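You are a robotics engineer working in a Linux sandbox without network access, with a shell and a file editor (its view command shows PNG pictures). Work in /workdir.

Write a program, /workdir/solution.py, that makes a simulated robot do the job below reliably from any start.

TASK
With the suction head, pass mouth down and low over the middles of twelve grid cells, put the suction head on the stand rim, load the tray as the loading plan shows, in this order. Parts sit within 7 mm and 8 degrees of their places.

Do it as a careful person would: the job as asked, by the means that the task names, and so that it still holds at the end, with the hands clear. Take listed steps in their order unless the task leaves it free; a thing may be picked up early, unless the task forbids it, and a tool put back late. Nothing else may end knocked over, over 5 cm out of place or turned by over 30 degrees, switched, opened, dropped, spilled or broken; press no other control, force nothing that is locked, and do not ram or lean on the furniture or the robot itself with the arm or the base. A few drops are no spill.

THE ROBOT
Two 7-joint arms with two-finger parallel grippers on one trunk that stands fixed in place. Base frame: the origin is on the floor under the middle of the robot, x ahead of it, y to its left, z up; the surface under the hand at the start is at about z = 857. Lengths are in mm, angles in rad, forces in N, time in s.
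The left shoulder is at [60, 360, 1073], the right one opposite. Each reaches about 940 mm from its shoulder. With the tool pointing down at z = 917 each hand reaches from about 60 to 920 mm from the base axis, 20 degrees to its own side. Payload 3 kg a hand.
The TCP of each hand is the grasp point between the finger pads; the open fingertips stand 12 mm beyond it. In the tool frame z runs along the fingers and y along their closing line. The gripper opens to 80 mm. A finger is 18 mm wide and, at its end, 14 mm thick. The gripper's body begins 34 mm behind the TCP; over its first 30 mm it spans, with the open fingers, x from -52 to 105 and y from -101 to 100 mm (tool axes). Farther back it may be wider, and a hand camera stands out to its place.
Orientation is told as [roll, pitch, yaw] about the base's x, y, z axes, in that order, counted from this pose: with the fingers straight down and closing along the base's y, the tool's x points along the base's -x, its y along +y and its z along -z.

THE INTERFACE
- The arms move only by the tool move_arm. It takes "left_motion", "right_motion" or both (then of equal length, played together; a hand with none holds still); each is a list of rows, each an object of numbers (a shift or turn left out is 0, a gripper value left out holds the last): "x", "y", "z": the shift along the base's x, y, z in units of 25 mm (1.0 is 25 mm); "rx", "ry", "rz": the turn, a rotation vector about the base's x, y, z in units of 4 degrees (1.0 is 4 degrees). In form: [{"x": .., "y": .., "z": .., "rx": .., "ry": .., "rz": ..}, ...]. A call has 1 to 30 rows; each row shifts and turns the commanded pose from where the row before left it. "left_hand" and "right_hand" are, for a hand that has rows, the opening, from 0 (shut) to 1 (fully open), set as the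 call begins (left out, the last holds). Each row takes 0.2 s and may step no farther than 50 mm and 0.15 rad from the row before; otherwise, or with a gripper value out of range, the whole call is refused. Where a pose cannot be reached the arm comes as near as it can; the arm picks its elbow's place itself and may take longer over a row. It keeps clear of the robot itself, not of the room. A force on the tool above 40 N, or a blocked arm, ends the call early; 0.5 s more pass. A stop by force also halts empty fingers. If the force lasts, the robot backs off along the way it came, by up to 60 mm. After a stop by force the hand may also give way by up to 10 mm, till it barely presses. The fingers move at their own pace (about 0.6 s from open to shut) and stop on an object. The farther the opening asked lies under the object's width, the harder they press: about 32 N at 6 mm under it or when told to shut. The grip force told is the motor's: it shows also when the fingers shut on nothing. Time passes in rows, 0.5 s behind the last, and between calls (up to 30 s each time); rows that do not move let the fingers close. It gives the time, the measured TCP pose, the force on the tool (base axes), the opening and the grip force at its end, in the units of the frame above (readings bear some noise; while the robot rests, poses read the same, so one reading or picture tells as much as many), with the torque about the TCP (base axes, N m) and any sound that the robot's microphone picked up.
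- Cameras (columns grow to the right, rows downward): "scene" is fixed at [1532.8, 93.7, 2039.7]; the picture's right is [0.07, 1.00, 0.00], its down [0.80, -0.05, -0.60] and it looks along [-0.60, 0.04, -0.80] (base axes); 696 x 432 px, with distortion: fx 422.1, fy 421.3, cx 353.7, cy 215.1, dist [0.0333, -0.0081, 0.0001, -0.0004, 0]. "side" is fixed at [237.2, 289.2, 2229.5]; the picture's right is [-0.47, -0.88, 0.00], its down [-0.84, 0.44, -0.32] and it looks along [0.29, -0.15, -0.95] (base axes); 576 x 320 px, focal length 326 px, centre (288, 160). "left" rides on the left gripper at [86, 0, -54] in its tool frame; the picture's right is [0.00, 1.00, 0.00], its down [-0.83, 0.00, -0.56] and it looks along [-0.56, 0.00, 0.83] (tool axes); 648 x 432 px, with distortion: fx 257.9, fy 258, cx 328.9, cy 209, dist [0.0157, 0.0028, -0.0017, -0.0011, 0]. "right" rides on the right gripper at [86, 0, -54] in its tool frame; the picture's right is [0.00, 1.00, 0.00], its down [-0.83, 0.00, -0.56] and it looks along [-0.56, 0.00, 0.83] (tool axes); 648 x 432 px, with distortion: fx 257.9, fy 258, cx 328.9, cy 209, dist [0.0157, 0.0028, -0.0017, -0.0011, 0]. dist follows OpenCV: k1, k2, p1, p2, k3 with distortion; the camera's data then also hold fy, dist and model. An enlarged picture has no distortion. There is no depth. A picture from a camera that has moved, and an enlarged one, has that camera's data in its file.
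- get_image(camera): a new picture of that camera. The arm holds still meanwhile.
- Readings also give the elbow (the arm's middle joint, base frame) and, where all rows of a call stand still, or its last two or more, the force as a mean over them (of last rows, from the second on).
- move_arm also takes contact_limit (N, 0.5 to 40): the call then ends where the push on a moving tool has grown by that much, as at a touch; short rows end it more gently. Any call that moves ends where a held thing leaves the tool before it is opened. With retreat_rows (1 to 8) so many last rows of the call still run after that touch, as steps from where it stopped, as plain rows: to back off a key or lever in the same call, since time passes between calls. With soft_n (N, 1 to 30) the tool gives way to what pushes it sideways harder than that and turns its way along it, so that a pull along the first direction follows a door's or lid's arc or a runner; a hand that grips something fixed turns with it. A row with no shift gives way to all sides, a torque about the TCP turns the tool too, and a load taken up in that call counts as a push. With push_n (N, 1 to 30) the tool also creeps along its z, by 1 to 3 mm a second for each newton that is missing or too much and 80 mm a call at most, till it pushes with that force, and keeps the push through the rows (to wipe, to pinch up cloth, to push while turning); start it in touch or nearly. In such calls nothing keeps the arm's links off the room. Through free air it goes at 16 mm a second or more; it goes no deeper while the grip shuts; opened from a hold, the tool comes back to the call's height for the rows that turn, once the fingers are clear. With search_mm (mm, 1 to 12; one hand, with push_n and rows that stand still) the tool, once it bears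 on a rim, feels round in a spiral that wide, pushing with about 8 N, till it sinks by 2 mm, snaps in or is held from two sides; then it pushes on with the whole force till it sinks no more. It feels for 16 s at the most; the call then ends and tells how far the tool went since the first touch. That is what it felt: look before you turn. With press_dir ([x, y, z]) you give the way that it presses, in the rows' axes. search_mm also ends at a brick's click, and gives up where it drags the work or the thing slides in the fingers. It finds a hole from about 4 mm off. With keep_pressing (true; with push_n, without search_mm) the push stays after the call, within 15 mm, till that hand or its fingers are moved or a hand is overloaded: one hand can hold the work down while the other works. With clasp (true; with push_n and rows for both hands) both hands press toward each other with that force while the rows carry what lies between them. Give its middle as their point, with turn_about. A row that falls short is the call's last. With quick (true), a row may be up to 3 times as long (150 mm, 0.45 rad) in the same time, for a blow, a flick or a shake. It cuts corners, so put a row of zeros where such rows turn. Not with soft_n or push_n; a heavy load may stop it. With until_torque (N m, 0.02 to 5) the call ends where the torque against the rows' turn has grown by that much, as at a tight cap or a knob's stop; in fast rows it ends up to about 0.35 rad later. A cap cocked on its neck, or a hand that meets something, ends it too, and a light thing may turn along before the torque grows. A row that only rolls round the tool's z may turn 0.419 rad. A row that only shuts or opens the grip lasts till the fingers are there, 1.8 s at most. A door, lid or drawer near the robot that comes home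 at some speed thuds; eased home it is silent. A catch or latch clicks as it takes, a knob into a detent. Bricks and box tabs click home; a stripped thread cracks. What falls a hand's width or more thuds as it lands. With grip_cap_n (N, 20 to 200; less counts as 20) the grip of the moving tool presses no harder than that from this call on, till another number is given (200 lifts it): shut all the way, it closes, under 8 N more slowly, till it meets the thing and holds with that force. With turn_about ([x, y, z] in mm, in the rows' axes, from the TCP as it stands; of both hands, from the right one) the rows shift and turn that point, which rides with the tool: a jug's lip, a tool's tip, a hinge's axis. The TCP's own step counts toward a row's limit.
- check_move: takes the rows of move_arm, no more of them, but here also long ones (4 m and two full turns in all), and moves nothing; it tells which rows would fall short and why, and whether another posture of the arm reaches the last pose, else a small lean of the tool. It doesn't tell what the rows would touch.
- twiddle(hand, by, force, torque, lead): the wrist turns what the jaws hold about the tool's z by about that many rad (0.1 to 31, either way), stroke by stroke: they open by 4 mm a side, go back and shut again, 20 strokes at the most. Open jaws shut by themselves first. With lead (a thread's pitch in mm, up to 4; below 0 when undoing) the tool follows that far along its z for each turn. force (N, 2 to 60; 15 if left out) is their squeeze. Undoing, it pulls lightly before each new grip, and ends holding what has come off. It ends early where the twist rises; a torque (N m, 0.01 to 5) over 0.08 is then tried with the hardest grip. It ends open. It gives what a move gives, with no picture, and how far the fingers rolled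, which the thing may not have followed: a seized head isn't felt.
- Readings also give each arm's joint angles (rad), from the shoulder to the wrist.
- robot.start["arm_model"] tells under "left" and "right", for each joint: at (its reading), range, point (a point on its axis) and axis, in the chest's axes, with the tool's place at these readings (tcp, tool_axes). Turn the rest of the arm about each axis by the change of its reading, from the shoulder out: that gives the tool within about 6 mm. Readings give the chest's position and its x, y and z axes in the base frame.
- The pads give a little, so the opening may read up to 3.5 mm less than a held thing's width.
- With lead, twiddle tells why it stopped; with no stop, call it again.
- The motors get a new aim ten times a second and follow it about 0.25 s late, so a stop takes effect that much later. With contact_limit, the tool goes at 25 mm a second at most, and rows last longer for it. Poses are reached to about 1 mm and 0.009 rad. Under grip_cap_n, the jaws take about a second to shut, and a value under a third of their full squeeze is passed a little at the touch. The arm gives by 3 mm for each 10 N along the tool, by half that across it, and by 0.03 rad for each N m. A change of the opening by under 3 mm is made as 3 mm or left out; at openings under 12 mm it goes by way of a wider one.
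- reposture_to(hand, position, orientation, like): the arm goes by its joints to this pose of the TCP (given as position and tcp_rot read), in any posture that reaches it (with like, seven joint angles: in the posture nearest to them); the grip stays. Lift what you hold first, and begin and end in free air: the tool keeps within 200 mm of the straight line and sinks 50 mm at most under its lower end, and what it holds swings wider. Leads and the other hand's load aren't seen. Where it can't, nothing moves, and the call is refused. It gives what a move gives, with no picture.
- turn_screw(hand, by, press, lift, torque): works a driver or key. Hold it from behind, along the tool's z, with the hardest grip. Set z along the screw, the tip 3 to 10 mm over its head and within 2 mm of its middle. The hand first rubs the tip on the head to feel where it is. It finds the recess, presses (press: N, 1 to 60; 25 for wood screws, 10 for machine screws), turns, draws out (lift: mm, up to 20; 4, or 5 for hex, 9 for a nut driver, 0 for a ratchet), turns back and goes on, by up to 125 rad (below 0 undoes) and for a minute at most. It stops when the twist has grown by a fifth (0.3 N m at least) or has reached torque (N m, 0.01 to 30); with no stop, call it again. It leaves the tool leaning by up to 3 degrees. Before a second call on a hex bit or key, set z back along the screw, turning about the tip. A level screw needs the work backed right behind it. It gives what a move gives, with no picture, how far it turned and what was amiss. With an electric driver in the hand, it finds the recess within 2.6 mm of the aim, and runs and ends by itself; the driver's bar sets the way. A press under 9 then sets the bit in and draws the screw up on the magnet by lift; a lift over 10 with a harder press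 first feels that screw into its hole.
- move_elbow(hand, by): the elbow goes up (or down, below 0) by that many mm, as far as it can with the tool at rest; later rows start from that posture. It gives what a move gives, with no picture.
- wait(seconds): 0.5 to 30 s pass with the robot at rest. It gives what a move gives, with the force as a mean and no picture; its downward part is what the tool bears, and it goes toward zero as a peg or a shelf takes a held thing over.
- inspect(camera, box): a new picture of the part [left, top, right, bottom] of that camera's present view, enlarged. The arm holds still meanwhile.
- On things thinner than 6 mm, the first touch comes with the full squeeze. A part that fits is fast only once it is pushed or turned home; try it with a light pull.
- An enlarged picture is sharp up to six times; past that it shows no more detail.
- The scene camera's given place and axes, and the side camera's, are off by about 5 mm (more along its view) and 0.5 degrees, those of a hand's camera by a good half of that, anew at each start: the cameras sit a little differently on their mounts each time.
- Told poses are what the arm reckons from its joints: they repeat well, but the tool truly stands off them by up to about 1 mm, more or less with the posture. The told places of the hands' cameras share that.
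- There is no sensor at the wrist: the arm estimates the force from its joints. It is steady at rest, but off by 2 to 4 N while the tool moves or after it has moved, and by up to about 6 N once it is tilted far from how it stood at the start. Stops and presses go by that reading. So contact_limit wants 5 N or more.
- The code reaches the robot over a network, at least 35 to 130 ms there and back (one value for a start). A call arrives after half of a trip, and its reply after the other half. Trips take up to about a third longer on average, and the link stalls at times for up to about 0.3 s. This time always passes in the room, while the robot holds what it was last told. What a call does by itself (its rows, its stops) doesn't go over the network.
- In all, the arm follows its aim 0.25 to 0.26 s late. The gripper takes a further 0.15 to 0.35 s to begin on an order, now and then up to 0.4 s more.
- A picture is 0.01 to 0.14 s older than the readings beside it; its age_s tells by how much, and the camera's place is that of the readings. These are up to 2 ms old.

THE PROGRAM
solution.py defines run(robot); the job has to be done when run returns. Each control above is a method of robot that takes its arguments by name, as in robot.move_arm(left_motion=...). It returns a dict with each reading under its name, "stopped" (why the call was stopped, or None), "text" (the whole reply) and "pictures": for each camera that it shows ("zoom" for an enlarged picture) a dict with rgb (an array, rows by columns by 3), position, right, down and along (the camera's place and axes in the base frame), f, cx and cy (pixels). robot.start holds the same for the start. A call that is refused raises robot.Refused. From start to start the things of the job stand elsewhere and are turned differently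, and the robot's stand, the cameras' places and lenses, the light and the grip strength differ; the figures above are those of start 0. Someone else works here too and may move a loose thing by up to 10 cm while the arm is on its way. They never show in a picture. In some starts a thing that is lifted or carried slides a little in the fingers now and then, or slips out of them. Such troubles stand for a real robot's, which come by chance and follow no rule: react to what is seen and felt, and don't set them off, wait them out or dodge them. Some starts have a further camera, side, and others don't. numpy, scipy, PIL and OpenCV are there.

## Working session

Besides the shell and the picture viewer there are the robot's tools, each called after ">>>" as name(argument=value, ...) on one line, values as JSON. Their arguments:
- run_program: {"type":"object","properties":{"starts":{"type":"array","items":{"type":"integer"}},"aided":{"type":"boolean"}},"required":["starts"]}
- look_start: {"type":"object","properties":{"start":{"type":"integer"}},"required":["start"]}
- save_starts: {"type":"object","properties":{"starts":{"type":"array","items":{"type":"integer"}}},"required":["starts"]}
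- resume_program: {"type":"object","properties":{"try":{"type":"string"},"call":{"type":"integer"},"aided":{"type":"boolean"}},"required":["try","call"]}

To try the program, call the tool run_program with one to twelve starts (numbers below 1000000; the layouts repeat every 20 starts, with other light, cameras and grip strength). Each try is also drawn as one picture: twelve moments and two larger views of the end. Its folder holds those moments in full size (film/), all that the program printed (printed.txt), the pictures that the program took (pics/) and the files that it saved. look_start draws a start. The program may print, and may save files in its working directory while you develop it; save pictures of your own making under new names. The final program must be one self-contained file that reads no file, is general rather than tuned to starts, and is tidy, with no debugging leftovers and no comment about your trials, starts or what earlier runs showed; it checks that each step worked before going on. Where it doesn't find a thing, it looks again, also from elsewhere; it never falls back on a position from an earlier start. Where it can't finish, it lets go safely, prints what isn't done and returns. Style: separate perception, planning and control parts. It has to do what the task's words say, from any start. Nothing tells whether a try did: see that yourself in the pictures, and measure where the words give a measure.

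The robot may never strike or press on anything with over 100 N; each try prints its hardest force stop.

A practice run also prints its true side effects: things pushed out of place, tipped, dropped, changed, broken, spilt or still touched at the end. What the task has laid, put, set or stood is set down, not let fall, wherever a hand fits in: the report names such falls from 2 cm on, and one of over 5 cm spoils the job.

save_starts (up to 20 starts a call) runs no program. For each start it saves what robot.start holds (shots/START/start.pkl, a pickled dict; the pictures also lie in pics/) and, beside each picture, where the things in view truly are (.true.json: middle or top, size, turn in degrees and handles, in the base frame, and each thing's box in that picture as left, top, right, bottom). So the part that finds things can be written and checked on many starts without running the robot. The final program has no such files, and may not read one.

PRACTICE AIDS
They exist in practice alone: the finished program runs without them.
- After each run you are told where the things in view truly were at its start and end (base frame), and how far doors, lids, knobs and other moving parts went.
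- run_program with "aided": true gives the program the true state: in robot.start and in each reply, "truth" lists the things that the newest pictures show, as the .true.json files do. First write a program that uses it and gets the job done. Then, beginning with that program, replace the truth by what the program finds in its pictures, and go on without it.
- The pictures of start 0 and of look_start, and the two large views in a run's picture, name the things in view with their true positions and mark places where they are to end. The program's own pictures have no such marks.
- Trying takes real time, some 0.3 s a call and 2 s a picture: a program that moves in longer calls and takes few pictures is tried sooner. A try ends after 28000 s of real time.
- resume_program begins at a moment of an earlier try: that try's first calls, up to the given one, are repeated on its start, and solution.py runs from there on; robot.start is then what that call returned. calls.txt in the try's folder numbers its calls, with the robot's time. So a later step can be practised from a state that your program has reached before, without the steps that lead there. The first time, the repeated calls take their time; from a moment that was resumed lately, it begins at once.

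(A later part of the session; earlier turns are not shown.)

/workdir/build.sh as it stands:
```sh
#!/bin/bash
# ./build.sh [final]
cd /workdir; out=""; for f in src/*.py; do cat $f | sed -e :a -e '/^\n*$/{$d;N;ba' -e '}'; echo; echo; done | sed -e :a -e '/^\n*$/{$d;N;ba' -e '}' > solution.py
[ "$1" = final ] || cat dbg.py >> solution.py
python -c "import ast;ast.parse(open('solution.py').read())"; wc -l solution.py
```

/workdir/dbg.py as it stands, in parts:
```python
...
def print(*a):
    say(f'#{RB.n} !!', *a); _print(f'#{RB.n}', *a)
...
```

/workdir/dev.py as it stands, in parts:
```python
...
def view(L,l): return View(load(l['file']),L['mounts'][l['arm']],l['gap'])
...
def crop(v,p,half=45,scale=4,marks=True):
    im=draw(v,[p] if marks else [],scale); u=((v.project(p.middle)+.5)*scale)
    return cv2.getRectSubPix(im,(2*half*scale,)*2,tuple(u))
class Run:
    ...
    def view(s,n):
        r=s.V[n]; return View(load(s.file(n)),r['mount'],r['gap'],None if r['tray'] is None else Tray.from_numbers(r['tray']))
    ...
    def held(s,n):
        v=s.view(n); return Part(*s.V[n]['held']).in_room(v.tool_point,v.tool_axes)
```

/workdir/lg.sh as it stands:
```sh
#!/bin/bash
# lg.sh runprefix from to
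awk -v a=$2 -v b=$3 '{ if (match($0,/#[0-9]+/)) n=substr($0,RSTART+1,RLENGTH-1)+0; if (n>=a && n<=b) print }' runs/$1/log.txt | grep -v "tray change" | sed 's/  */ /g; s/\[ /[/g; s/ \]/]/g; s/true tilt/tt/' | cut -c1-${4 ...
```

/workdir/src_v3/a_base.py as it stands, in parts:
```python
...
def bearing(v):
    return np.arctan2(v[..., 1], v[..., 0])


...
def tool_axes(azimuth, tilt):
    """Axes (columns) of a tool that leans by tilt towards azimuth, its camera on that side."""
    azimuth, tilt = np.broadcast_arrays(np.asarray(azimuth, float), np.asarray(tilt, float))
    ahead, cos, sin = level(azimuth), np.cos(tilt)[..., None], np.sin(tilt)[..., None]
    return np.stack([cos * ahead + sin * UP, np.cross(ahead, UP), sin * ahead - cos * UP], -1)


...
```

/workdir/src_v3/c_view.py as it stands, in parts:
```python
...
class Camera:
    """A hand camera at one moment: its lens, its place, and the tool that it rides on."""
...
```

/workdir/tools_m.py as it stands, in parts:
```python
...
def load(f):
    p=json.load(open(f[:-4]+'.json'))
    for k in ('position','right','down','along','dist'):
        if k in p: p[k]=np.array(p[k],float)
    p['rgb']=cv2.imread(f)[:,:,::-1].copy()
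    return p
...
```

>>> run_program(starts=[1078,2000,3003,4013,5014,6015,7017,8019])

```text
start 1078: the program ran to its end; ended at 803 s after 374 calls; force stops 0; side effects: none; picture: runs/022_start1078/film.png
truly, at the start (base frame, mm): suction head middle [693.0, -468.0, 890.0], turned 178.0 degrees; steel cell grid middle [802.0, -198.0, 817.0], turned -90.0 degrees; stand rim top [850.0, -472.0, 860.0], turned -90.0 degrees; aluminium blank middle [542.0, 215.0, 902.0], turned -51.0 degrees; aluminium blank middle [798.0, 245.0, 900.0], turned 115.0 degrees; aluminium blank middle [862.0, 453.0, 900.0], turned 58.0 degrees; aluminium blank middle [861.0, 372.0, 900.0], turned 129.0 degrees; aluminium blank middle [806.0, 161.0, 900.0], turned 178.0 degrees; aluminium blank middle [747.0, 362.0, 900.0], turned -148.0 degrees; brass blank middle [890.0, 240.0, 900.0], turned -125.0 degrees; brass blank middle [537.0, 382.0, 900.0], turned 126.0 degrees; machined bush middle [533.0, -923.0, 902.0], turned -90.0 degrees; machined bush middle [500.0, -806.0, 899.0], turned -110.0 degrees; machined bush middle [418.0, -878.0, 899.0], turned 54.0 degrees; square cover plate middle [512.0, 175.0, 871.0], turned -91.0 degrees; blank carrier middle [670.0, 245.0, 876.0], turned -90.0 degrees
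truly, at the end (base frame, mm): suction head middle [850.0, -473.0, 890.0], turned 179.0 degrees; steel cell grid middle [802.0, -199.0, 817.0], turned -90.0 degrees; stand rim top [850.0, -472.0, 860.0], turned -90.0 degrees; aluminium blank middle [704.0, -296.0, 825.0], turned -113.0 degrees; aluminium blank middle [772.0, -231.0, 825.0], turned 112.0 degrees; aluminium blank middle [637.0, -230.0, 825.0], turned 29.0 degrees; aluminium blank middle [636.0, -296.0, 825.0], turned 11.0 degrees; aluminium blank middle [772.0, -296.0, 825.0], turned 102.0 degrees; aluminium blank middle [705.0, -232.0, 825.0], turned 124.0 degrees; brass blank middle [703.0, -168.0, 825.0], turned -156.0 degrees; brass blank middle [636.0, -169.0, 825.0], turned 13.0 degrees; machined bush middle [833.0, -296.0, 824.0], turned -35.0 degrees; machined bush middle [900.0, -296.0, 824.0], turned -61.0 degrees; machined bush middle [833.0, -232.0, 824.0], turned 119.0 degrees; press lever middle [714.0, 686.0, 1143.0], turned to -0.0 degrees (shut 0.0, open 70.0); marker pen middle [530.0, 600.0, 879.0], turned -98.0 degrees
truly, parts that move: vent button slides from 0 (shut) to 3 (open) mm: -0 at the start, -0 to -0 on the way, -0 at the end; sliding carrier plate slides from 0 (shut) to 240 (open) mm: 0 at the start, 0 to 0 on the way, 0 at the end; gauge carriage slides from 0 (shut) to 85 (open) mm: 0 at the start, 0 to 0 on the way, 0 at the end; gauge power key slides from 0 (shut) to 2 (open) mm: -0 at the start, -0 to -0 on the way, -0 at the end; gauge plunger slides from 0 (shut) to 25 (open) mm: -0 at the start, -0 to -0 on the way, -0 at the end; press lever turns from 0 (shut) to 70 (open) degrees: -0 at the start, -0 to -0 on the way, -0 at the end; parts scale tare button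 slides from 0 (shut) to 2 (open) mm: -0 at the start, -0 to -0 on the way, -0 at the end; abrasive disc turns from 0 (shut) to 360 (open) degrees: 0 at the start, 0 to 0 on the way, 0 at the end
done

start 2000: the program ran to its end; ended at 730 s after 315 calls; force stops 0; side effects: none; picture: runs/022_start2000/film.png
truly, at the start (base frame, mm): suction head middle [755.0, -151.0, 890.0], turned 169.0 degrees; steel cell grid middle [802.0, 101.0, 817.0], turned -90.0 degrees; stand rim top [850.0, -172.0, 860.0], turned -90.0 degrees; aluminium blank middle [800.0, 479.0, 900.0], turned 169.0 degrees; aluminium blank middle [667.0, 438.0, 900.0], turned -84.0 degrees; aluminium blank middle [574.0, 679.0, 900.0], turned 132.0 degrees; aluminium blank middle [464.0, 435.0, 900.0], turned -41.0 degrees; aluminium blank middle [854.0, 549.0, 900.0], turned -76.0 degrees; aluminium blank middle [494.0, 614.0, 903.0], turned 13.0 degrees; brass blank middle [677.0, 666.0, 900.0], turned 61.0 degrees; brass blank middle [824.0, 682.0, 900.0], turned -18.0 degrees; machined bush middle [544.0, -639.0, 902.0], turned -83.0 degrees; machined bush middle [432.0, -558.0, 899.0], turned 163.0 degrees; machined bush middle [402.0, -661.0, 899.0], turned 58.0 degrees; vent button middle [755.0, -151.0, 922.0], slid to -0.0 (shut 0.0, open 3.0); square cover plate middle [515.0, 485.0, 871.0], turned -88.0 degrees
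truly, at the end (base frame, mm): suction head middle [849.0, -174.0, 890.0], turned 165.0 degrees; steel cell grid middle [802.0, 101.0, 817.0], turned -90.0 degrees; stand rim top [850.0, -172.0, 860.0], turned -90.0 degrees; aluminium blank middle [771.0, 68.0, 825.0], turned 121.0 degrees; aluminium blank middle [772.0, 3.0, 825.0], turned -117.0 degrees; aluminium blank middle [636.0, 68.0, 825.0], turned 55.0 degrees; aluminium blank middle [704.0, 3.0, 825.0], turned 177.0 degrees; aluminium blank middle [704.0, 68.0, 825.0], turned -131.0 degrees; aluminium blank middle [636.0, 4.0, 825.0], turned -41.0 degrees; brass blank middle [703.0, 133.0, 825.0], turned 79.0 degrees; brass blank middle [638.0, 132.0, 825.0], turned -36.0 degrees; machined bush middle [833.0, 4.0, 824.0], turned -27.0 degrees; machined bush middle [902.0, 5.0, 824.0], turned -65.0 degrees; machined bush middle [833.0, 69.0, 824.0], turned -31.0 degrees; square cover plate middle [477.0, 614.0, 871.0], turned -117.0 degrees; red-ringed short bush middle [611.0, -631.0, 902.0], turned -83.0 degrees
truly, parts that move: vent button slides from 0 (shut) to 3 (open) mm: -0 at the start, -0 to -0 on the way, -0 at the end; sliding carrier plate slides from 0 (shut) to 240 (open) mm: 0 at the start, 0 to 0 on the way, 0 at the end; gauge carriage slides from 0 (shut) to 85 (open) mm: 0 at the start, 0 to 0 on the way, 0 at the end; gauge plunger slides from 0 (shut) to 25 (open) mm: -0 at the start, -0 to -0 on the way, -0 at the end; gauge power key slides from 0 (shut) to 2 (open) mm: -0 at the start, -0 to -0 on the way, -0 at the end; abrasive disc turns from 0 (shut) to 360 (open) degrees: 0 at the start, 0 to 0 on the way, 0 at the end; parts scale tare button slides from 0 (shut) to 2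 (open) mm: -0 at the start, -0 to -0 on the way, -0 at the end
done

start 3003: the program ran to its end; ended at 720 s after 320 calls; force stops 0; side effects: none; picture: runs/022_start3003/film.png
truly, at the start (base frame, mm): suction head middle [789.0, -189.0, 890.0], turned -104.0 degrees; steel cell grid middle [802.0, 51.0, 817.0], turned -90.0 degrees; stand rim top [850.0, -222.0, 860.0], turned -90.0 degrees; aluminium blank middle [594.0, 594.0, 900.0], turned 108.0 degrees; aluminium blank middle [827.0, 450.0, 900.0], turned -123.0 degrees; aluminium blank middle [534.0, 454.0, 903.0], turned 136.0 degrees; aluminium blank middle [898.0, 484.0, 900.0], turned 151.0 degrees; aluminium blank middle [825.0, 562.0, 900.0], turned -77.0 degrees; aluminium blank middle [754.0, 387.0, 900.0], turned -174.0 degrees; brass blank middle [711.0, 653.0, 900.0], turned 22.0 degrees; brass blank middle [805.0, 636.0, 900.0], turned -142.0 degrees; machined bush middle [438.0, -558.0, 899.0], turned 40.0 degrees; machined bush middle [515.0, -626.0, 902.0], turned -88.0 degrees; machined bush middle [529.0, -553.0, 899.0], turned 38.0 degrees; square cover plate middle [491.0, 432.0, 871.0], turned -97.0 degrees; square cover plate middle [522.0, -335.0, 871.0], turned -89.0 degrees
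truly, at the end (base frame, mm): suction head middle [850.0, -224.0, 890.0], turned -108.0 degrees; steel cell grid middle [802.0, 51.0, 817.0], turned -90.0 degrees; stand rim top [850.0, -222.0, 860.0], turned -90.0 degrees; aluminium blank middle [636.0, 19.0, 825.0], turned 36.0 degrees; aluminium blank middle [771.0, 19.0, 825.0], turned -173.0 degrees; aluminium blank middle [704.0, -46.0, 825.0], turned 110.0 degrees; aluminium blank middle [705.0, 19.0, 825.0], turned 160.0 degrees; aluminium blank middle [636.0, -46.0, 825.0], turned -126.0 degrees; aluminium blank middle [771.0, -47.0, 825.0], turned 154.0 degrees; brass blank middle [636.0, 82.0, 825.0], turned -55.0 degrees; brass blank middle [704.0, 83.0, 825.0], turned -146.0 degrees; machined bush middle [833.0, -46.0, 824.0], turned -178.0 degrees; machined bush middle [834.0, 19.0, 824.0], turned -31.0 degrees; machined bush middle [901.0, -46.0, 824.0], turned 144.0 degrees; square cover plate middle [517.0, 535.0, 871.0], turned -93.0 degrees; red-ringed short bush middle [584.0, -688.0, 902.0], turned -88.0 degrees
truly, parts that move: vent button slides from 0 (shut) to 3 (open) mm: -0 at the start, -0 to -0 on the way, -0 at the end; sliding carrier plate slides from 0 (shut) to 240 (open) mm: 0 at the start, 0 to 0 on the way, 0 at the end; gauge carriage slides from 0 (shut) to 85 (open) mm: 0 at the start, 0 to 0 on the way, 0 at the end; gauge power key slides from 0 (shut) to 2 (open) mm: -0 at the start, -0 to -0 on the way, -0 at the end; gauge plunger slides from 0 (shut) to 25 (open) mm: -0 at the start, -0 to -0 on the way, -0 at the end; abrasive disc turns from 0 (shut) to 360 (open) degrees: 0 at the start, 0 to 0 on the way, 0 at the end
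done

start 4013: the program ran to its end; ended at 725 s after 318 calls; force stops 0; side effects: none; picture: runs/022_start4013/film.png
truly, at the start (base frame, mm): suction head middle [707.0, -242.0, 890.0], turned 157.0 degrees; steel cell grid middle [802.0, 1.0, 817.0], turned -90.0 degrees; stand rim top [850.0, -272.0, 860.0], turned -90.0 degrees; aluminium blank middle [532.0, 416.0, 903.0], turned -101.0 degrees; aluminium blank middle [498.0, 363.0, 903.0], turned 76.0 degrees; aluminium blank middle [779.0, 589.0, 900.0], turned -121.0 degrees; aluminium blank middle [492.0, 511.0, 903.0], turned -44.0 degrees; aluminium blank middle [847.0, 505.0, 900.0], turned -147.0 degrees; aluminium blank middle [584.0, 563.0, 900.0], turned 172.0 degrees; brass blank middle [666.0, 549.0, 900.0], turned 164.0 degrees; brass blank middle [850.0, 394.0, 900.0], turned -173.0 degrees; machined bush middle [330.0, -653.0, 899.0], turned 20.0 degrees; machined bush middle [433.0, -634.0, 899.0], turned 112.0 degrees; machined bush middle [512.0, -607.0, 899.0], turned -101.0 degrees; square cover plate middle [504.0, 380.0, 871.0], turned -97.0 degrees; vent button middle [707.0, -242.0, 922.0], slid to -0.0 (shut 0.0, open 3.0)
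truly, at the end (base frame, mm): suction head middle [851.0, -274.0, 890.0], turned 153.0 degrees; steel cell grid middle [802.0, 1.0, 817.0], turned -90.0 degrees; stand rim top [850.0, -272.0, 860.0], turned -90.0 degrees; aluminium blank middle [771.0, -31.0, 825.0], turned 125.0 degrees; aluminium blank middle [771.0, -96.0, 825.0], turned 37.0 degrees; aluminium blank middle [637.0, -32.0, 825.0], turned 147.0 degrees; aluminium blank middle [703.0, -32.0, 825.0], turned 173.0 degrees; aluminium blank middle [704.0, -97.0, 825.0], turned 121.0 degrees; aluminium blank middle [637.0, -97.0, 825.0], turned 112.0 degrees; brass blank middle [637.0, 32.0, 825.0], turned 82.0 degrees; brass blank middle [704.0, 31.0, 825.0], turned 141.0 degrees; machined bush middle [834.0, -31.0, 824.0], turned -161.0 degrees; machined bush middle [833.0, -96.0, 824.0], turned -119.0 degrees; machined bush middle [901.0, -96.0, 824.0], turned -8.0 degrees; square cover plate middle [463.0, 512.0, 871.0], turned -116.0 degrees; gauge carriage middle [723.0, 718.0, 1031.0], slid to 0.0 (shut 0.0, open 85.0)
truly, parts that move: vent button slides from 0 (shut) to 3 (open) mm: -0 at the start, -0 to -0 on the way, -0 at the end; sliding carrier plate slides from 0 (shut) to 240 (open) mm: 0 at the start, 0 to 0 on the way, 0 at the end; gauge carriage slides from 0 (shut) to 85 (open) mm: 0 at the start, 0 to 0 on the way, 0 at the end; gauge power key slides from 0 (shut) to 2 (open) mm: -0 at the start, -0 to -0 on the way, -0 at the end; gauge plunger slides from 0 (shut) to 25 (open) mm: -0 at the start, -0 to -0 on the way, -0 at the end; abrasive disc turns from 0 (shut) to 360 (open) degrees: 0 at the start, 0 to 0 on the way, 0 at the end
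done

start 5014: the program ran to its end; ended at 712 s after 314 calls; force stops 0; side effects: none; picture: runs/022_start5014/film.png
truly, at the start (base frame, mm): suction head middle [761.0, -175.0, 890.0], turned -77.0 degrees; steel cell grid middle [802.0, 101.0, 817.0], turned -90.0 degrees; stand rim top [850.0, -172.0, 860.0], turned -90.0 degrees; aluminium blank middle [496.0, 576.0, 902.0], turned 77.0 degrees; aluminium blank middle [832.0, 501.0, 900.0], turned 9.0 degrees; aluminium blank middle [816.0, 579.0, 900.0], turned 92.0 degrees; aluminium blank middle [710.0, 443.0, 900.0], turned -130.0 degrees; aluminium blank middle [765.0, 660.0, 900.0], turned 176.0 degrees; aluminium blank middle [514.0, 477.0, 903.0], turned -80.0 degrees; brass blank middle [838.0, 657.0, 900.0], turned 54.0 degrees; brass blank middle [577.0, 663.0, 900.0], turned -100.0 degrees; machined bush middle [421.0, -506.0, 899.0], turned 163.0 degrees; machined bush middle [455.0, -614.0, 899.0], turned 112.0 degrees; machined bush middle [744.0, -555.0, 899.0], turned 98.0 degrees; vent button middle [761.0, -175.0, 922.0], slid to -0.0 (shut 0.0, open 3.0); square cover plate middle [503.0, 482.0, 871.0], turned -70.0 degrees
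truly, at the end (base frame, mm): suction head middle [850.0, -173.0, 890.0], turned -79.0 degrees; steel cell grid middle [803.0, 101.0, 817.0], turned -90.0 degrees; stand rim top [850.0, -172.0, 860.0], turned -90.0 degrees; aluminium blank middle [636.0, 4.0, 825.0], turned -61.0 degrees; aluminium blank middle [771.0, 69.0, 825.0], turned -41.0 degrees; aluminium blank middle [704.0, 68.0, 825.0], turned 34.0 degrees; aluminium blank middle [771.0, 4.0, 825.0], turned -163.0 degrees; aluminium blank middle [636.0, 69.0, 825.0], turned 92.0 degrees; aluminium blank middle [704.0, 3.0, 825.0], turned 161.0 degrees; brass blank middle [703.0, 131.0, 825.0], turned 36.0 degrees; brass blank middle [639.0, 132.0, 825.0], turned -89.0 degrees; machined bush middle [833.0, 4.0, 824.0], turned -35.0 degrees; machined bush middle [833.0, 70.0, 824.0], turned -117.0 degrees; machined bush middle [901.0, 4.0, 824.0], turned 138.0 degrees; square cover plate middle [479.0, 617.0, 871.0], turned -74.0 degrees; red-ringed short bush middle [600.0, -623.0, 902.0], turned -90.0 degrees
truly, parts that move: vent button slides from 0 (shut) to 3 (open) mm: -0 at the start, -0 to -0 on the way, -0 at the end; sliding carrier plate slides from 0 (shut) to 240 (open) mm: 0 at the start, 0 to 0 on the way, -0 at the end; gauge carriage slides from 0 (shut) to 85 (open) mm: 0 at the start, 0 to 0 on the way, 0 at the end; gauge power key slides from 0 (shut) to 2 (open) mm: -0 at the start, -0 to -0 on the way, -0 at the end; abrasive disc turns from 0 (shut) to 360 (open) degrees: 0 at the start, 0 to 0 on the way, 0 at the end; gauge plunger slides from 0 (shut) to 25 (open) mm: -0 at the start, -0 to -0 on the way, -0 at the end
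done

start 6015: the program ran to its end; ended at 698 s after 314 calls; force stops 0; side effects: none; picture: runs/022_start6015/film.png
truly, at the start (base frame, mm): suction head middle [687.0, -209.0, 890.0], turned 171.0 degrees; steel cell grid middle [802.0, 51.0, 817.0], turned -90.0 degrees; stand rim top [850.0, -222.0, 860.0], turned -90.0 degrees; aluminium blank middle [812.0, 422.0, 900.0], turned -115.0 degrees; aluminium blank middle [833.0, 607.0, 900.0], turned -147.0 degrees; aluminium blank middle [534.0, 422.0, 903.0], turned 1.0 degrees; aluminium blank middle [810.0, 534.0, 900.0], turned 139.0 degrees; aluminium blank middle [612.0, 393.0, 900.0], turned 65.0 degrees; aluminium blank middle [874.0, 476.0, 900.0], turned 7.0 degrees; brass blank middle [711.0, 609.0, 900.0], turned -157.0 degrees; brass blank middle [533.0, 637.0, 900.0], turned 174.0 degrees; machined bush middle [544.0, -685.0, 902.0], turned -88.0 degrees; machined bush middle [380.0, -563.0, 899.0], turned 92.0 degrees; machined bush middle [461.0, -708.0, 899.0], turned -103.0 degrees; vent button middle [687.0, -209.0, 922.0], slid to -0.0 (shut 0.0, open 3.0); square cover plate middle [524.0, 423.0, 871.0], turned -89.0 degrees
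truly, at the end (base frame, mm): suction head middle [849.0, -224.0, 890.0], turned 167.0 degrees; steel cell grid middle [802.0, 51.0, 817.0], turned -90.0 degrees; stand rim top [850.0, -222.0, 860.0], turned -90.0 degrees; aluminium blank middle [771.0, 18.0, 825.0], turned -163.0 degrees; aluminium blank middle [636.0, 19.0, 825.0], turned 107.0 degrees; aluminium blank middle [704.0, -46.0, 825.0], turned -108.0 degrees; aluminium blank middle [637.0, -47.0, 825.0], turned 91.0 degrees; aluminium blank middle [771.0, -46.0, 825.0], turned 15.0 degrees; aluminium blank middle [704.0, 18.0, 825.0], turned -35.0 degrees; brass blank middle [702.0, 81.0, 825.0], turned 124.0 degrees; brass blank middle [638.0, 81.0, 825.0], turned 100.0 degrees; machined bush middle [901.0, -47.0, 824.0], turned 18.0 degrees; machined bush middle [833.0, -46.0, 824.0], turned -94.0 degrees; machined bush middle [834.0, 18.0, 824.0], turned 16.0 degrees; gauge power key middle [675.0, 770.0, 1021.0], slid to -0.0 (shut 0.0, open 2.0); square cover plate middle [517.0, 535.0, 871.0], turned -93.0 degrees
truly, parts that move: vent button slides from 0 (shut) to 3 (open) mm: -0 at the start, -0 to -0 on the way, -0 at the end; sliding carrier plate slides from 0 (shut) to 240 (open) mm: 0 at the start, 0 to 0 on the way, 0 at the end; gauge carriage slides from 0 (shut) to 85 (open) mm: 0 at the start, 0 to 0 on the way, 0 at the end; gauge power key slides from 0 (shut) to 2 (open) mm: -0 at the start, -0 to -0 on the way, -0 at the end; abrasive disc turns from 0 (shut) to 360 (open) degrees: 0 at the start, 0 to 0 on the way, 0 at the end; gauge plunger slides from 0 (shut) to 25 (open) mm: -0 at the start, -0 to -0 on the way, -0 at the end
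done

start 7017: the program ran to its end; ended at 945 s after 421 calls; force stops 0; side effects: none; picture: runs/022_start7017/film.png
truly, at the start (base frame, mm): suction head middle [759.0, -137.0, 890.0], turned -50.0 degrees; steel cell grid middle [802.0, 102.0, 817.0], turned -90.0 degrees; stand rim top [850.0, -172.0, 860.0], turned -90.0 degrees; aluminium blank middle [504.0, 578.0, 903.0], turned -117.0 degrees; aluminium blank middle [607.0, 677.0, 900.0], turned 34.0 degrees; aluminium blank middle [845.0, 603.0, 900.0], turned -88.0 degrees; aluminium blank middle [773.0, 656.0, 900.0], turned -19.0 degrees; aluminium blank middle [476.0, 446.0, 902.0], turned 150.0 degrees; aluminium blank middle [677.0, 657.0, 900.0], turned 114.0 degrees; brass blank middle [853.0, 504.0, 900.0], turned 135.0 degrees; brass blank middle [603.0, 440.0, 900.0], turned 146.0 degrees; machined bush middle [363.0, -590.0, 899.0], turned -35.0 degrees; machined bush middle [441.0, -577.0, 899.0], turned 40.0 degrees; machined bush middle [734.0, -560.0, 899.0], turned 79.0 degrees; vent button middle [759.0, -137.0, 922.0], slid to -0.0 (shut 0.0, open 3.0); square cover plate middle [522.0, -285.0, 871.0], turned -89.0 degrees
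truly, at the end (base frame, mm): suction head middle [850.0, -174.0, 890.0], turned -54.0 degrees; steel cell grid middle [802.0, 102.0, 817.0], turned -90.0 degrees; stand rim top [850.0, -172.0, 860.0], turned -90.0 degrees; aluminium blank middle [704.0, 3.0, 825.0], turned 136.0 degrees; aluminium blank middle [637.0, 69.0, 825.0], turned -52.0 degrees; aluminium blank middle [772.0, 68.0, 825.0], turned 175.0 degrees; aluminium blank middle [636.0, 4.0, 825.0], turned -102.0 degrees; aluminium blank middle [772.0, 3.0, 825.0], turned 33.0 degrees; aluminium blank middle [705.0, 69.0, 825.0], turned 41.0 degrees; brass blank middle [638.0, 132.0, 825.0], turned 166.0 degrees; brass blank middle [704.0, 132.0, 825.0], turned -174.0 degrees; machined bush middle [901.0, 4.0, 824.0], turned 5.0 degrees; machined bush middle [834.0, 69.0, 824.0], turned -175.0 degrees; machined bush middle [833.0, 4.0, 824.0], turned 106.0 degrees; square cover plate middle [504.0, 591.0, 871.0], turned -78.0 degrees; red-ringed short bush middle [615.0, -614.0, 902.0], turned -92.0 degrees
truly, parts that move: vent button slides from 0 (shut) to 3 (open) mm: -0 at the start, -0 to -0 on the way, -0 at the end; sliding carrier plate slides from 0 (shut) to 240 (open) mm: 0 at the start, 0 to 0 on the way, 0 at the end; gauge carriage slides from 0 (shut) to 85 (open) mm: 0 at the start, 0 to 0 on the way, 0 at the end; gauge power key slides from 0 (shut) to 2 (open) mm: -0 at the start, -0 to -0 on the way, -0 at the end; gauge plunger slides from 0 (shut) to 25 (open) mm: -0 at the start, -0 to -0 on the way, -0 at the end; abrasive disc turns from 0 (shut) to 360 (open) degrees: 0 at the start, 0 to 0 on the way, 0 at the end
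the bush is not where it was
the bush does not go into its cell
done

start 8019: the program ran to its end; ended at 787 s after 356 calls; force stops 0; side effects: none; picture: runs/022_start8019/film.png
truly, at the start (base frame, mm): suction head middle [646.0, -229.0, 890.0], turned 151.0 degrees; steel cell grid middle [802.0, 1.0, 817.0], turned -90.0 degrees; stand rim top [850.0, -272.0, 860.0], turned -90.0 degrees; aluminium blank middle [541.0, 562.0, 900.0], turned 141.0 degrees; aluminium blank middle [807.0, 549.0, 900.0], turned 6.0 degrees; aluminium blank middle [775.0, 624.0, 900.0], turned -81.0 degrees; aluminium blank middle [509.0, 354.0, 902.0], turned 11.0 degrees; aluminium blank middle [844.0, 495.0, 900.0], turned 6.0 degrees; aluminium blank middle [705.0, 337.0, 900.0], turned 110.0 degrees; brass blank middle [830.0, 390.0, 900.0], turned 88.0 degrees; brass blank middle [732.0, 568.0, 900.0], turned -66.0 degrees; machined bush middle [378.0, -659.0, 899.0], turned 43.0 degrees; machined bush middle [447.0, -719.0, 899.0], turned 162.0 degrees; machined bush middle [631.0, -661.0, 902.0], turned -97.0 degrees; vent button middle [646.0, -229.0, 922.0], slid to -0.0 (shut 0.0, open 3.0); square cover plate middle [503.0, 395.0, 872.0], turned -86.0 degrees
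truly, at the end (base frame, mm): suction head middle [851.0, -274.0, 890.0], turned 145.0 degrees; steel cell grid middle [802.0, 1.0, 817.0], turned -90.0 degrees; stand rim top [850.0, -272.0, 860.0], turned -90.0 degrees; aluminium blank middle [636.0, -31.0, 825.0], turned -175.0 degrees; aluminium blank middle [703.0, -32.0, 825.0], turned -91.0 degrees; aluminium blank middle [636.0, -95.0, 825.0], turned -20.0 degrees; aluminium blank middle [771.0, -30.0, 825.0], turned -28.0 degrees; aluminium blank middle [704.0, -96.0, 825.0], turned -28.0 degrees; aluminium blank middle [771.0, -97.0, 825.0], turned 80.0 degrees; brass blank middle [703.0, 32.0, 825.0], turned 37.0 degrees; brass blank middle [637.0, 32.0, 825.0], turned -147.0 degrees; machined bush middle [834.0, -96.0, 824.0], turned -169.0 degrees; machined bush middle [833.0, -32.0, 824.0], turned -132.0 degrees; machined bush middle [902.0, -96.0, 824.0], turned -13.0 degrees; gauge carriage middle [723.0, 718.0, 1031.0], slid to 0.0 (shut 0.0, open 85.0); square cover plate middle [524.0, -490.0, 871.0], turned -94.0 degrees
truly, parts that move: vent button slides from 0 (shut) to 3 (open) mm: -0 at the start, -0 to -0 on the way, -0 at the end; sliding carrier plate slides from 0 (shut) to 240 (open) mm: 0 at the start, 0 to 0 on the way, 0 at the end; gauge carriage slides from 0 (shut) to 85 (open) mm: 0 at the start, 0 to 0 on the way, 0 at the end; gauge power key slides from 0 (shut) to 2 (open) mm: -0 at the start, -0 to -0 on the way, -0 at the end; gauge plunger slides from 0 (shut) to 25 (open) mm: -0 at the start, -0 to -0 on the way, -0 at the end; abrasive disc turns from 0 (shut) to 360 (open) degrees: 0 at the start, 0 to 0 on the way, 0 at the end
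the aluminium blank slipped out
done
```

```bash
cd /workdir; ./build.sh; ls runs/022_start7017/ ; ls runs/022_start7017/pics | wc -l
```

```text
2026 solution.py
calls.txt
film
film.png
pics
printed.txt
solution.py
298
```

>>> run_program(starts=[7017,9004])

```text
start 7017: the program ran to its end; ended at 781 s after 350 calls; force stops 0; side effects: none; picture: runs/023_start7017/film.png
truly, at the start (base frame, mm): suction head middle [759.0, -137.0, 890.0], turned -50.0 degrees; steel cell grid middle [802.0, 102.0, 817.0], turned -90.0 degrees; stand rim top [850.0, -172.0, 860.0], turned -90.0 degrees; aluminium blank middle [504.0, 578.0, 903.0], turned -117.0 degrees; aluminium blank middle [607.0, 677.0, 900.0], turned 34.0 degrees; aluminium blank middle [845.0, 603.0, 900.0], turned -88.0 degrees; aluminium blank middle [773.0, 656.0, 900.0], turned -19.0 degrees; aluminium blank middle [476.0, 446.0, 902.0], turned 150.0 degrees; aluminium blank middle [677.0, 657.0, 900.0], turned 114.0 degrees; brass blank middle [853.0, 504.0, 900.0], turned 135.0 degrees; brass blank middle [603.0, 440.0, 900.0], turned 146.0 degrees; machined bush middle [363.0, -590.0, 899.0], turned -35.0 degrees; machined bush middle [441.0, -577.0, 899.0], turned 40.0 degrees; machined bush middle [734.0, -560.0, 899.0], turned 79.0 degrees; vent button middle [759.0, -137.0, 922.0], slid to -0.0 (shut 0.0, open 3.0); square cover plate middle [522.0, -285.0, 871.0], turned -89.0 degrees
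truly, at the end (base frame, mm): suction head middle [850.0, -173.0, 890.0], turned -54.0 degrees; steel cell grid middle [802.0, 102.0, 817.0], turned -90.0 degrees; stand rim top [850.0, -172.0, 860.0], turned -90.0 degrees; aluminium blank middle [705.0, 4.0, 825.0], turned 136.0 degrees; aluminium blank middle [636.0, 69.0, 825.0], turned -52.0 degrees; aluminium blank middle [772.0, 69.0, 825.0], turned 175.0 degrees; aluminium blank middle [637.0, 4.0, 825.0], turned -102.0 degrees; aluminium blank middle [771.0, 3.0, 825.0], turned 32.0 degrees; aluminium blank middle [704.0, 69.0, 825.0], turned 42.0 degrees; brass blank middle [638.0, 133.0, 825.0], turned 166.0 degrees; brass blank middle [704.0, 132.0, 825.0], turned -173.0 degrees; machined bush middle [833.0, 69.0, 824.0], turned 140.0 degrees; machined bush middle [833.0, 4.0, 824.0], turned -179.0 degrees; machined bush middle [899.0, 4.0, 824.0], turned 49.0 degrees; square cover plate middle [504.0, 591.0, 871.0], turned -78.0 degrees; red-ringed short bush middle [615.0, -614.0, 902.0], turned -92.0 degrees
truly, parts that move: vent button slides from 0 (shut) to 3 (open) mm: -0 at the start, -0 to -0 on the way, -0 at the end; sliding carrier plate slides from 0 (shut) to 240 (open) mm: 0 at the start, 0 to 0 on the way, 0 at the end; gauge carriage slides from 0 (shut) to 85 (open) mm: 0 at the start, 0 to 0 on the way, 0 at the end; gauge power key slides from 0 (shut) to 2 (open) mm: -0 at the start, -0 to -0 on the way, -0 at the end; gauge plunger slides from 0 (shut) to 25 (open) mm: -0 at the start, -0 to -0 on the way, -0 at the end; abrasive disc turns from 0 (shut) to 360 (open) degrees: 0 at the start, 0 to 0 on the way, 0 at the end
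#350 done

start 9004: the program ran to its end; ended at 813 s after 374 calls; force stops 0; side effects: none; picture: runs/023_start9004/film.png
truly, at the start (base frame, mm): suction head middle [793.0, -19.0, 870.0], turned 171.0 degrees; steel cell grid middle [802.0, 152.0, 817.0], turned -90.0 degrees; stand rim top [850.0, -122.0, 860.0], turned -90.0 degrees; aluminium blank middle [471.0, 625.0, 903.0], turned 101.0 degrees; aluminium blank middle [814.0, 681.0, 900.0], turned 53.0 degrees; aluminium blank middle [717.0, 480.0, 900.0], turned -121.0 degrees; aluminium blank middle [837.0, 578.0, 900.0], turned -128.0 degrees; aluminium blank middle [462.0, 503.0, 903.0], turned -162.0 degrees; aluminium blank middle [670.0, 707.0, 900.0], turned -99.0 degrees; brass blank middle [586.0, 490.0, 900.0], turned 151.0 degrees; brass blank middle [787.0, 493.0, 900.0], turned 90.0 degrees; machined bush middle [348.0, -479.0, 899.0], turned -46.0 degrees; machined bush middle [563.0, -497.0, 902.0], turned -96.0 degrees; machined bush middle [444.0, -516.0, 899.0], turned -132.0 degrees; square cover plate middle [522.0, -235.0, 871.0], turned -89.0 degrees; square cover plate middle [466.0, 512.0, 871.0], turned -59.0 degrees
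truly, at the end (base frame, mm): suction head middle [851.0, -123.0, 890.0], turned 125.0 degrees; steel cell grid middle [802.0, 152.0, 817.0], turned -90.0 degrees; stand rim top [850.0, -122.0, 860.0], turned -90.0 degrees; aluminium blank middle [704.0, 119.0, 825.0], turned 53.0 degrees; aluminium blank middle [636.0, 54.0, 825.0], turned -32.0 degrees; aluminium blank middle [772.0, 53.0, 825.0], turned -155.0 degrees; aluminium blank middle [771.0, 118.0, 825.0], turned -179.0 degrees; aluminium blank middle [704.0, 54.0, 825.0], turned 56.0 degrees; aluminium blank middle [636.0, 118.0, 825.0], turned -169.0 degrees; brass blank middle [638.0, 182.0, 825.0], turned 177.0 degrees; brass blank middle [703.0, 181.0, 825.0], turned 128.0 degrees; machined bush middle [834.0, 119.0, 824.0], turned 19.0 degrees; machined bush middle [901.0, 53.0, 824.0], turned -74.0 degrees; machined bush middle [833.0, 54.0, 824.0], turned 17.0 degrees; square cover plate middle [483.0, 624.0, 871.0], turned -89.0 degrees; square cover plate middle [466.0, 512.0, 871.0], turned -59.0 degrees
truly, parts that move: vent button slides from 0 (shut) to 3 (open) mm: -0 at the start, -0 to -0 on the way, -0 at the end; gauge carriage slides from 0 (shut) to 85 (open) mm: 0 at the start, 0 to 0 on the way, 0 at the end; gauge power key slides from 0 (shut) to 2 (open) mm: -0 at the start, -0 to -0 on the way, -0 at the end; gauge plunger slides from 0 (shut) to 25 (open) mm: -0 at the start, -0 to -0 on the way, -0 at the end; abrasive disc turns from 0 (shut) to 360 (open) degrees: 0 at the start, 0 to 0 on the way, 0 at the end; sliding carrier plate slides from 0 (shut) to 240 (open) mm: 0 at the start, 0 to 0 on the way, 0 at the end
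#374 done
```

```bash
cd /workdir && ./build.sh final; cat > t48.py <<'E'
from dev import *
import re
d=sys.argv[1]; a,b=int(sys.argv[2]),int(sys.argv[3])
fs=sorted([f for f in glob.glob(d+'/pics/*.png') if '/000' not in f],key=lambda f:int(f.split('/')[-1].split('_')[0]))
calls=[l.split() for l in open(d+'/calls.txt') if 'get_image' in l or 'inspect' in l]
for k,(f,c) in enumerate(zip(fs,calls)):
    if a<=k<=b:
        cam=Camera(load(f),np.zeros(6)); z=cam.tool_axes[:,2]
        print(k,f.split('/')[-1],c[0],c[1],cam.tool_point,round(float(np.arccos(-z[2])),2),round(float(bearing(z)),2))
E
python t48.py runs/022_start7017 42 100; head -3 runs/022_start7017/calls.txt
```

```text
1931 solution.py
42 117_right.png 97 236.5 [ 839.9 -176.9  978.2] 0.6 0.25
43 121_right.png 100 244.4 [ 699.9 -549.2  990.5] 0.5 -0.28
44 123_right.png 102 248.8 [ 734.8 -559.3  925.3] 0.5 -0.28
45 126_right.png 105 254.1 [ 700.5 -549.   991.5] 0.5 -0.29
46 130_right.png 108 264.1 [418.3 -29.8 950. ] 0.5 -0.35
47 137_right.png 114 273.7 [409.1 -38.2 991.1] 0.5 -0.35
48 141_left.png 118 286.3 [ 418.1  -30.1 1000.9] 0.75 0.08
49 150_right.png 125 304.6 [ 317.8  -68.6 1058.7] 0.56 -0.56
50 152_right.png 127 308.9 [ 312.9  -27.6 1080. ] 0.2 0.91
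51 154_right.png 129 311.4 [ 448.6    0.8 1059.3] 0.55 0.75
52 156_right.png 131 313.5 [ 431.9 -124.3 1066.8] 0.4 0.57
53 161_left.png 135 345.3 [ 357.2  -81.6 1000.8] 0.5 -0.98
54 163_left.png 137 349.9 [356.2 -81.3 925. ] 0.49 -0.98
55 166_left.png 140 354.8 [356.7 -81.7 952.2] 0.49 -0.97
56 169_left.png 142 359.8 [788.1  25.5 908.3] 0.48 -0.43
57 172_left.png 145 365.2 [833.5   4.3 857.2] 0.49 -0.43
58 176_left.png 149 371.1 [822.6   9.2 922.9] 0.49 -0.43
59 181_right.png 153 383.4 [ 443.3 -576.8 1000.8] 0.65 -2.01
60 183_right.png 155 388.1 [ 442.9 -576.7  925.5] 0.66 -2.02
61 186_right.png 158 393.5 [ 442.1 -577.1  950.3] 0.65 -2.01
62 190_right.png 161 403.2 [789.4  44.2 907.2] 0.65 0.52
63 193_right.png 164 408.7 [834.2  68.5 855.7] 0.66 0.5
64 197_right.png 168 414.5 [823.6  62.9 921.2] 0.66 0.5
65 202_left.png 172 428.6 [ 475.8  443.  1004.2] 0.6 1.6
66 204_left.png 174 433.2 [474.2 444.2 929. ] 0.6 1.6
67 207_left.png 177 437.6 [474.6 444.2 954.5] 0.59 1.59
68 210_left.png 180 447.9 [727.6  28.8 910.3] 0.48 -0.46
69 214_left.png 183 453.4 [773.    6.6 856.8] 0.48 -0.46
70 218_left.png 187 459.2 [761.5  11.5 921.9] 0.48 -0.46
71 221_left.png 190 468.1 [ 846.1  603.6 1002.5] 0.55 1.0
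72 223_left.png 192 472.5 [845.1 603.3 928. ] 0.56 0.99
73 227_left.png 195 476.9 [844.9 603.7 952.1] 0.56 0.99
74 230_left.png 198 484.5 [731.7 102.6 909.9] 0.57 -0.69
75 233_left.png 201 490.2 [771.2  69.1 856.6] 0.56 -0.68
76 237_left.png 205 496.0 [759.8  74.2 922.6] 0.56 -0.68
77 244_left.png 211 513.5 [ 503.9  578.9 1005.3] 0.5 1.35
78 246_left.png 213 518.0 [504.9 579.9 930.4] 0.5 1.37
79 249_left.png 216 522.2 [504.9 579.9 951.7] 0.5 1.37
80 253_left.png 219 533.2 [661.2  29.6 909. ] 0.51 -0.5
81 256_left.png 222 538.7 [704.1   4.4 857.2] 0.51 -0.5
82 260_left.png 226 544.5 [693.7  10.  922.3] 0.51 -0.49
83 263_left.png 229 553.3 [ 677.6  658.2 1002.4] 0.5 0.53
84 265_left.png 231 557.7 [677.4 657.9 927.8] 0.5 0.56
85 269_left.png 234 562.2 [677.3 657.8 952.1] 0.5 0.56
86 271_left.png 236 568.2 [665.3 103.3 909.8] 0.51 -0.71
87 274_left.png 239 573.8 [704.1  70.  857. ] 0.51 -0.72
88 278_left.png 243 579.6 [693.2  74.7 922. ] 0.51 -0.72
89 285_left.png 249 595.6 [ 603.1  441.5 1003.2] 0.5 0.15
90 287_left.png 251 599.9 [603.5 440.4 927.3] 0.5 0.14
91 290_left.png 254 604.2 [603.4 440.8 951.4] 0.5 0.15
92 292_left.png 256 609.9 [670.6  93.4 923.1] 0.49 0.86
93 295_left.png 259 616.0 [703.7 132.8 857.1] 0.51 0.85
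94 299_left.png 263 621.6 [692.3 136.7 922. ] 0.51 0.85
95 303_left.png 266 629.9 [ 771.9  656.5 1003.5] 0.5 0.91
96 305_left.png 268 634.2 [773.4 656.4 927.1] 0.5 0.89
97 308_left.png 271 638.5 [773.4 656.7 951.1] 0.5 0.89
98 311_left.png 274 650.3 [594.4  31.8 908.3] 0.52 -0.55
99 314_left.png 277 655.8 [636.1   4.4 857.1] 0.51 -0.54
100 319_left.png 281 661.3 [626.1  10.7 922.4] 0.51 -0.54
1 6.4 s move_arm
2 11.0 s move_arm
3 11.1 s get_image
```

```bash
cd /workdir && python t48.py runs/022_start7017 111 140; grep -v "tray change" runs/023_start7017/log.txt | grep -A12 "PICK.*bush" | cut -c1-170 | head -40
```

```text
111 352_left.png 313 730.9 [637.8 132.3 856.4] 0.51 0.73
112 357_left.png 317 736.9 [626.3 136.6 922.4] 0.51 0.73
113 364_right.png 324 761.3 [ 364.8 -589.4 1000.5] 0.5 -2.65
114 366_right.png 326 765.8 [ 365.5 -590.1  925.2] 0.5 -2.65
115 369_right.png 329 770.3 [ 365.7 -589.9  950.5] 0.5 -2.65
116 373_right.png 332 778.5 [417.3 -30.9 949.8] 0.5 -0.35
117 379_right.png 338 787.8 [408.8 -37.8 990.4] 0.5 -0.35
118 383_left.png 342 800.1 [ 416.7  -31.6 1002.5] 0.75 0.08
119 385_left.png 344 804.5 [416.4 -30.3 927.4] 0.76 0.06
120 388_left.png 347 808.9 [416.2 -30.9 950.7] 0.76 0.07
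121 390_left.png 349 814.7 [854.7  31.7 922.9] 0.73 -0.49
122 394_left.png 352 820.7 [899.6   4.8 858.3] 0.75 -0.49
123 397_left.png 355 825.1 [856.6  28.4 922.6] 0.66 -0.5
124 400_left.png 358 829.7 [898.6   5.9 890.6] 0.66 -0.5
125 403_left.png 361 833.7 [855.6  28.5 921.9] 0.66 -0.5
126 406_left.png 364 837.9 [899.5   4.2 901.3] 0.66 -0.49
127 409_left.png 367 841.6 [856.3  28.3 922. ] 0.66 -0.5
128 412_left.png 370 847.0 [896.5   6.1 867.7] 0.66 -0.5
129 415_left.png 373 850.9 [855.2  28.5 922.9] 0.66 -0.49
130 418_left.png 376 855.4 [899.7   6.9 890.8] 0.66 -0.5
131 421_left.png 379 859.3 [855.6  28.7 923. ] 0.66 -0.49
132 425_left.png 382 864.2 [897.1   2.5 878. ] 0.67 -0.5
133 428_left.png 385 872.0 [417.5 -31.5 953.4] 0.66 -0.02
134 434_left.png 391 881.2 [408.7 -23.1 993.1] 0.69 -0.02
135 439_left.png 396 894.0 [ 415.1  -32.7 1003. ] 0.74 1.06
136 441_left.png 398 898.4 [414.8 -33.2 928.8] 0.75 1.07
137 444_left.png 401 902.7 [414.6 -33.3 953.4] 0.75 1.07
138 448_left.png 404 910.4 [852.3  25.1 922. ] 0.73 -0.4
139 451_left.png 407 916.4 [899.4   6.  858.7] 0.73 -0.4
140 455_left.png 411 922.2 [888.3  10.5 923.8] 0.73 -0.4
#97 t239 PICK right bush top[ 734.9 -559.5  926.6] lean 0 tilt 0.50 swing 0.0 hold 0.50 cost 3.0
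  #100 review bush top[ 734.7 -559.3  926.5] lean 1 
  #102 review bush top[ 735.1 -559.9  926.9] lean 0 
  #106 hold 0.51 side 0.1 top[ 0.4  0.  -1.2] s0.51 gap 25.4 foot[-102.7 -649.1   96.1] lean 0 q3 -0.2 
  #106 SET at [418.4 -30.9 869.5] tilt 0.51
  #109 hold 0.51 side 0.2 top[ 0.6  0.  -1.2] s0.45 gap 25.4 foot[-385.2 -129.7   54.1] lean 0 q3 -1.6 
  #111 STOP stopped in row 4 (right hand): the force on the tool changed by as much as was asked; the commanded pose now lies on the row's lin
  #115 released off[0.3 1.  0. ] lean 1 
#115 t277 PICK left bush top[418.7 -29.9 927.5] lean 1 tilt 0.75 swing 0.9 hold 0.74 cost 3.4
  #119 review bush top[417.2 -29.  927.5] lean 1 
  #121 review bush top[417.3 -28.8 927.6] lean 1 
  #124 hold 0.72 side 0.1 top[ 2.2 -0.   0.1] s0.36 gap 25.7 foot[-383.1 -127.9   54.6] lean 2 q3 0.5 
  #124 INSERT (4, 3) seat[ 98.3 -95.5 -45. ]
  #126 hold 0.74 side -0.1 top[ 1.9  0.  -0.1] s0.37 gap 25.7 foot[ 50.3 -75.4  11. ] lean 1 q3 0.6 
  #129 hold 0.63 side 0.1 top[ 0.2 -0.1  0.6] s0.45 gap 25.7 foot[102.9 -97.3 -41.7] lean 6 q3 0.6 
  #132 hold 0.64 side 0.1 top[ 0.3 -0.1  0.7] s0.29 gap 25.7 foot[ 51.8 -76.   11. ] lean 0 q3 0.6 
  #134 TEXT left hand out of reach, approached as far as the arm can: row 2 (row 2: the arm is stretched; short by 19.0 mm and 0.0 rad)
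  #135 hold 0.66 side -0.3 top[0.2 0.2 0.8] s0.30 gap 25.7 foot[ 95.2 -94.    2.9] lean 1 q3 0.1 
  #138 hold 0.64 side 0.1 top[ 0.4 -0.2  0.9] s0.29 gap 25.7 foot[ 53.3 -74.8  11. ] lean 1 q3 0.0 
  #140 TEXT left hand out of reach, approached as far as the arm can: row 1 (row 1: the arm is stretched; short by 9.0 mm and 0.0 rad)
  #141 hold 0.67 side -0.0 top[0.1 0.  0.7] s0.36 gap 25.7 foot[ 95.9 -96.   11.7] lean 1 q3 -0.1 
--
#151 t342 PICK right bush top[ 442.8 -577.1  926.6] lean 0 tilt 0.50 swing 1.5 hold 0.50 cost 1.0
  #153 untwist right from [ 2.2 -0.3 -1.9  1.8 -0.5  1.3 -1.3]
      to [ 0.4  0.1 -0.3  1.8 -0.2  1.2 -1.5] off 1
  #157 review bush top[ 442.5 -577.6  926.6] lean 0 
  #159 review bush top[ 442.7 -577.5  926.9] lean 0 
  #162 hold 0.50 side 0.1 top[ 0.8  0.  -1.3] s0.49 gap 25.4 foot[-361.2 -675.6   54.1] lean 0 q3 -0.5 
  #162 INSERT (3, 3) seat[ 30.9 -95.3 -45. ]
  #165 hold 0.51 side 0.3 top[ 0.9 -0.  -1.3] s0.48 gap 25.4 foot[ -15.1 -115.7   11.5] lean 0 q3 0.3 
  #168 hold 0.50 side 0.3 top[ 1.1 -0.  -1.4] s0.56 gap 25.4 foot[ 31.3 -95.2 -39.7] lean 0 q3 0.3 
  #172 released off[ 0.8 -0.2  0.1] lean 0 
#172 t391 PICK right bush top[ 365.1 -589.7  925.9] lean 0 tilt 0.65 swing 1.9 hold 0.65 cost 2.3
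  #176 review bush top[ 365.4 -589.6  925.9] lean 0 
  #178 review bush top[ 365.1 -589.6  926.2] lean 0 
  #181 hold 0.63 side 0.2 top[ 1.   0.  -0.5] s0.40 gap 25.7 foot[-439.2 -690.2   53.9] lean 1 q3 -0.3 
  #181 INSERT (3, 2) seat[ 30.7 -30.1 -45. ]
  #184 hold 0.64 side 0.5 top[ 1.1  0.  -0.5] s0.38 gap 25.7 foot[-13.7 -54.5  11.4] lean 1 q3 0.5 
  #187 hold 0.64 side 0.6 top[ 1.2  0.  -0.5] s0.43 gap 25.7 foot[ 30.7 -30.7 -39.9] lean 1 q3 0.5 
  #191 released off[-0.4 -0.9  0. ] lean 1 
```

```bash
cd /workdir && ./lg.sh 023_start7017 124 152 175 | grep -v "tray change"; python - <<'E'
from dev import *
R=Run('023_start7017'); ims=[]
for n in (124,126,129,132,135):
    v=R.view(n); p=R.held(n); ims.append([crop(v,p,50,3,False),crop(v,p,50,3,True)])
cv2.imwrite('v/a.png',np.vstack([np.hstack([i[k] for i in ims]) for k in (0,1)]))
E
```

```text
 #124 hold 0.72 side 0.1 top[2.2 -0. 0.1] s0.36 gap 25.7 foot[-383.1 -127.9 54.6] lean 2 q3 0.5 
 #124 INSERT (4, 3) seat[98.3 -95.5 -45.]
 #126 hold 0.74 side -0.1 top[1.9 0. -0.1] s0.37 gap 25.7 foot[50.3 -75.4 11.] lean 1 q3 0.6 
 #129 hold 0.63 side 0.1 top[0.2 -0.1 0.6] s0.45 gap 25.7 foot[102.9 -97.3 -41.7] lean 6 q3 0.6 
 #132 hold 0.64 side 0.1 top[0.3 -0.1 0.7] s0.29 gap 25.7 foot[51.8 -76. 11.] lean 0 q3 0.6 
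 #134 TEXT left hand out of reach, approached as far as the arm can: row 2 (row 2: the arm is stretched; short by 19.0 mm and 0.0 rad)
 #135 hold 0.66 side -0.3 top[0.2 0.2 0.8] s0.30 gap 25.7 foot[95.2 -94. 2.9] lean 1 q3 0.1 
 #138 hold 0.64 side 0.1 top[0.4 -0.2 0.9] s0.29 gap 25.7 foot[53.3 -74.8 11.] lean 1 q3 0.0 
 #140 TEXT left hand out of reach, approached as far as the arm can: row 1 (row 1: the arm is stretched; short by 9.0 mm and 0.0 rad)
 #141 hold 0.67 side -0.0 top[0.1 0. 0.7] s0.36 gap 25.7 foot[95.9 -96. 11.7] lean 1 q3 -0.1 
 #144 hold 0.68 side -0.3 top[0.2 0.1 0.8] s0.28 gap 25.7 foot[51.6 -76.3 11.6] lean 0 q3 -0.1 
 #147 hold 0.69 side -0.7 top[0.3 0.1 0.9] s0.37 gap 25.7 foot[95.2 -95. -38.8] lean 1 q3 -0.1 
 #151 released off[-1.6 0.5 -0.1] lean 0 
#151 t342 PICK right bush top[442.8 -577.1 926.6] lean 0 tilt 0.50 swing 1.5 hold 0.50 cost 1.0
```

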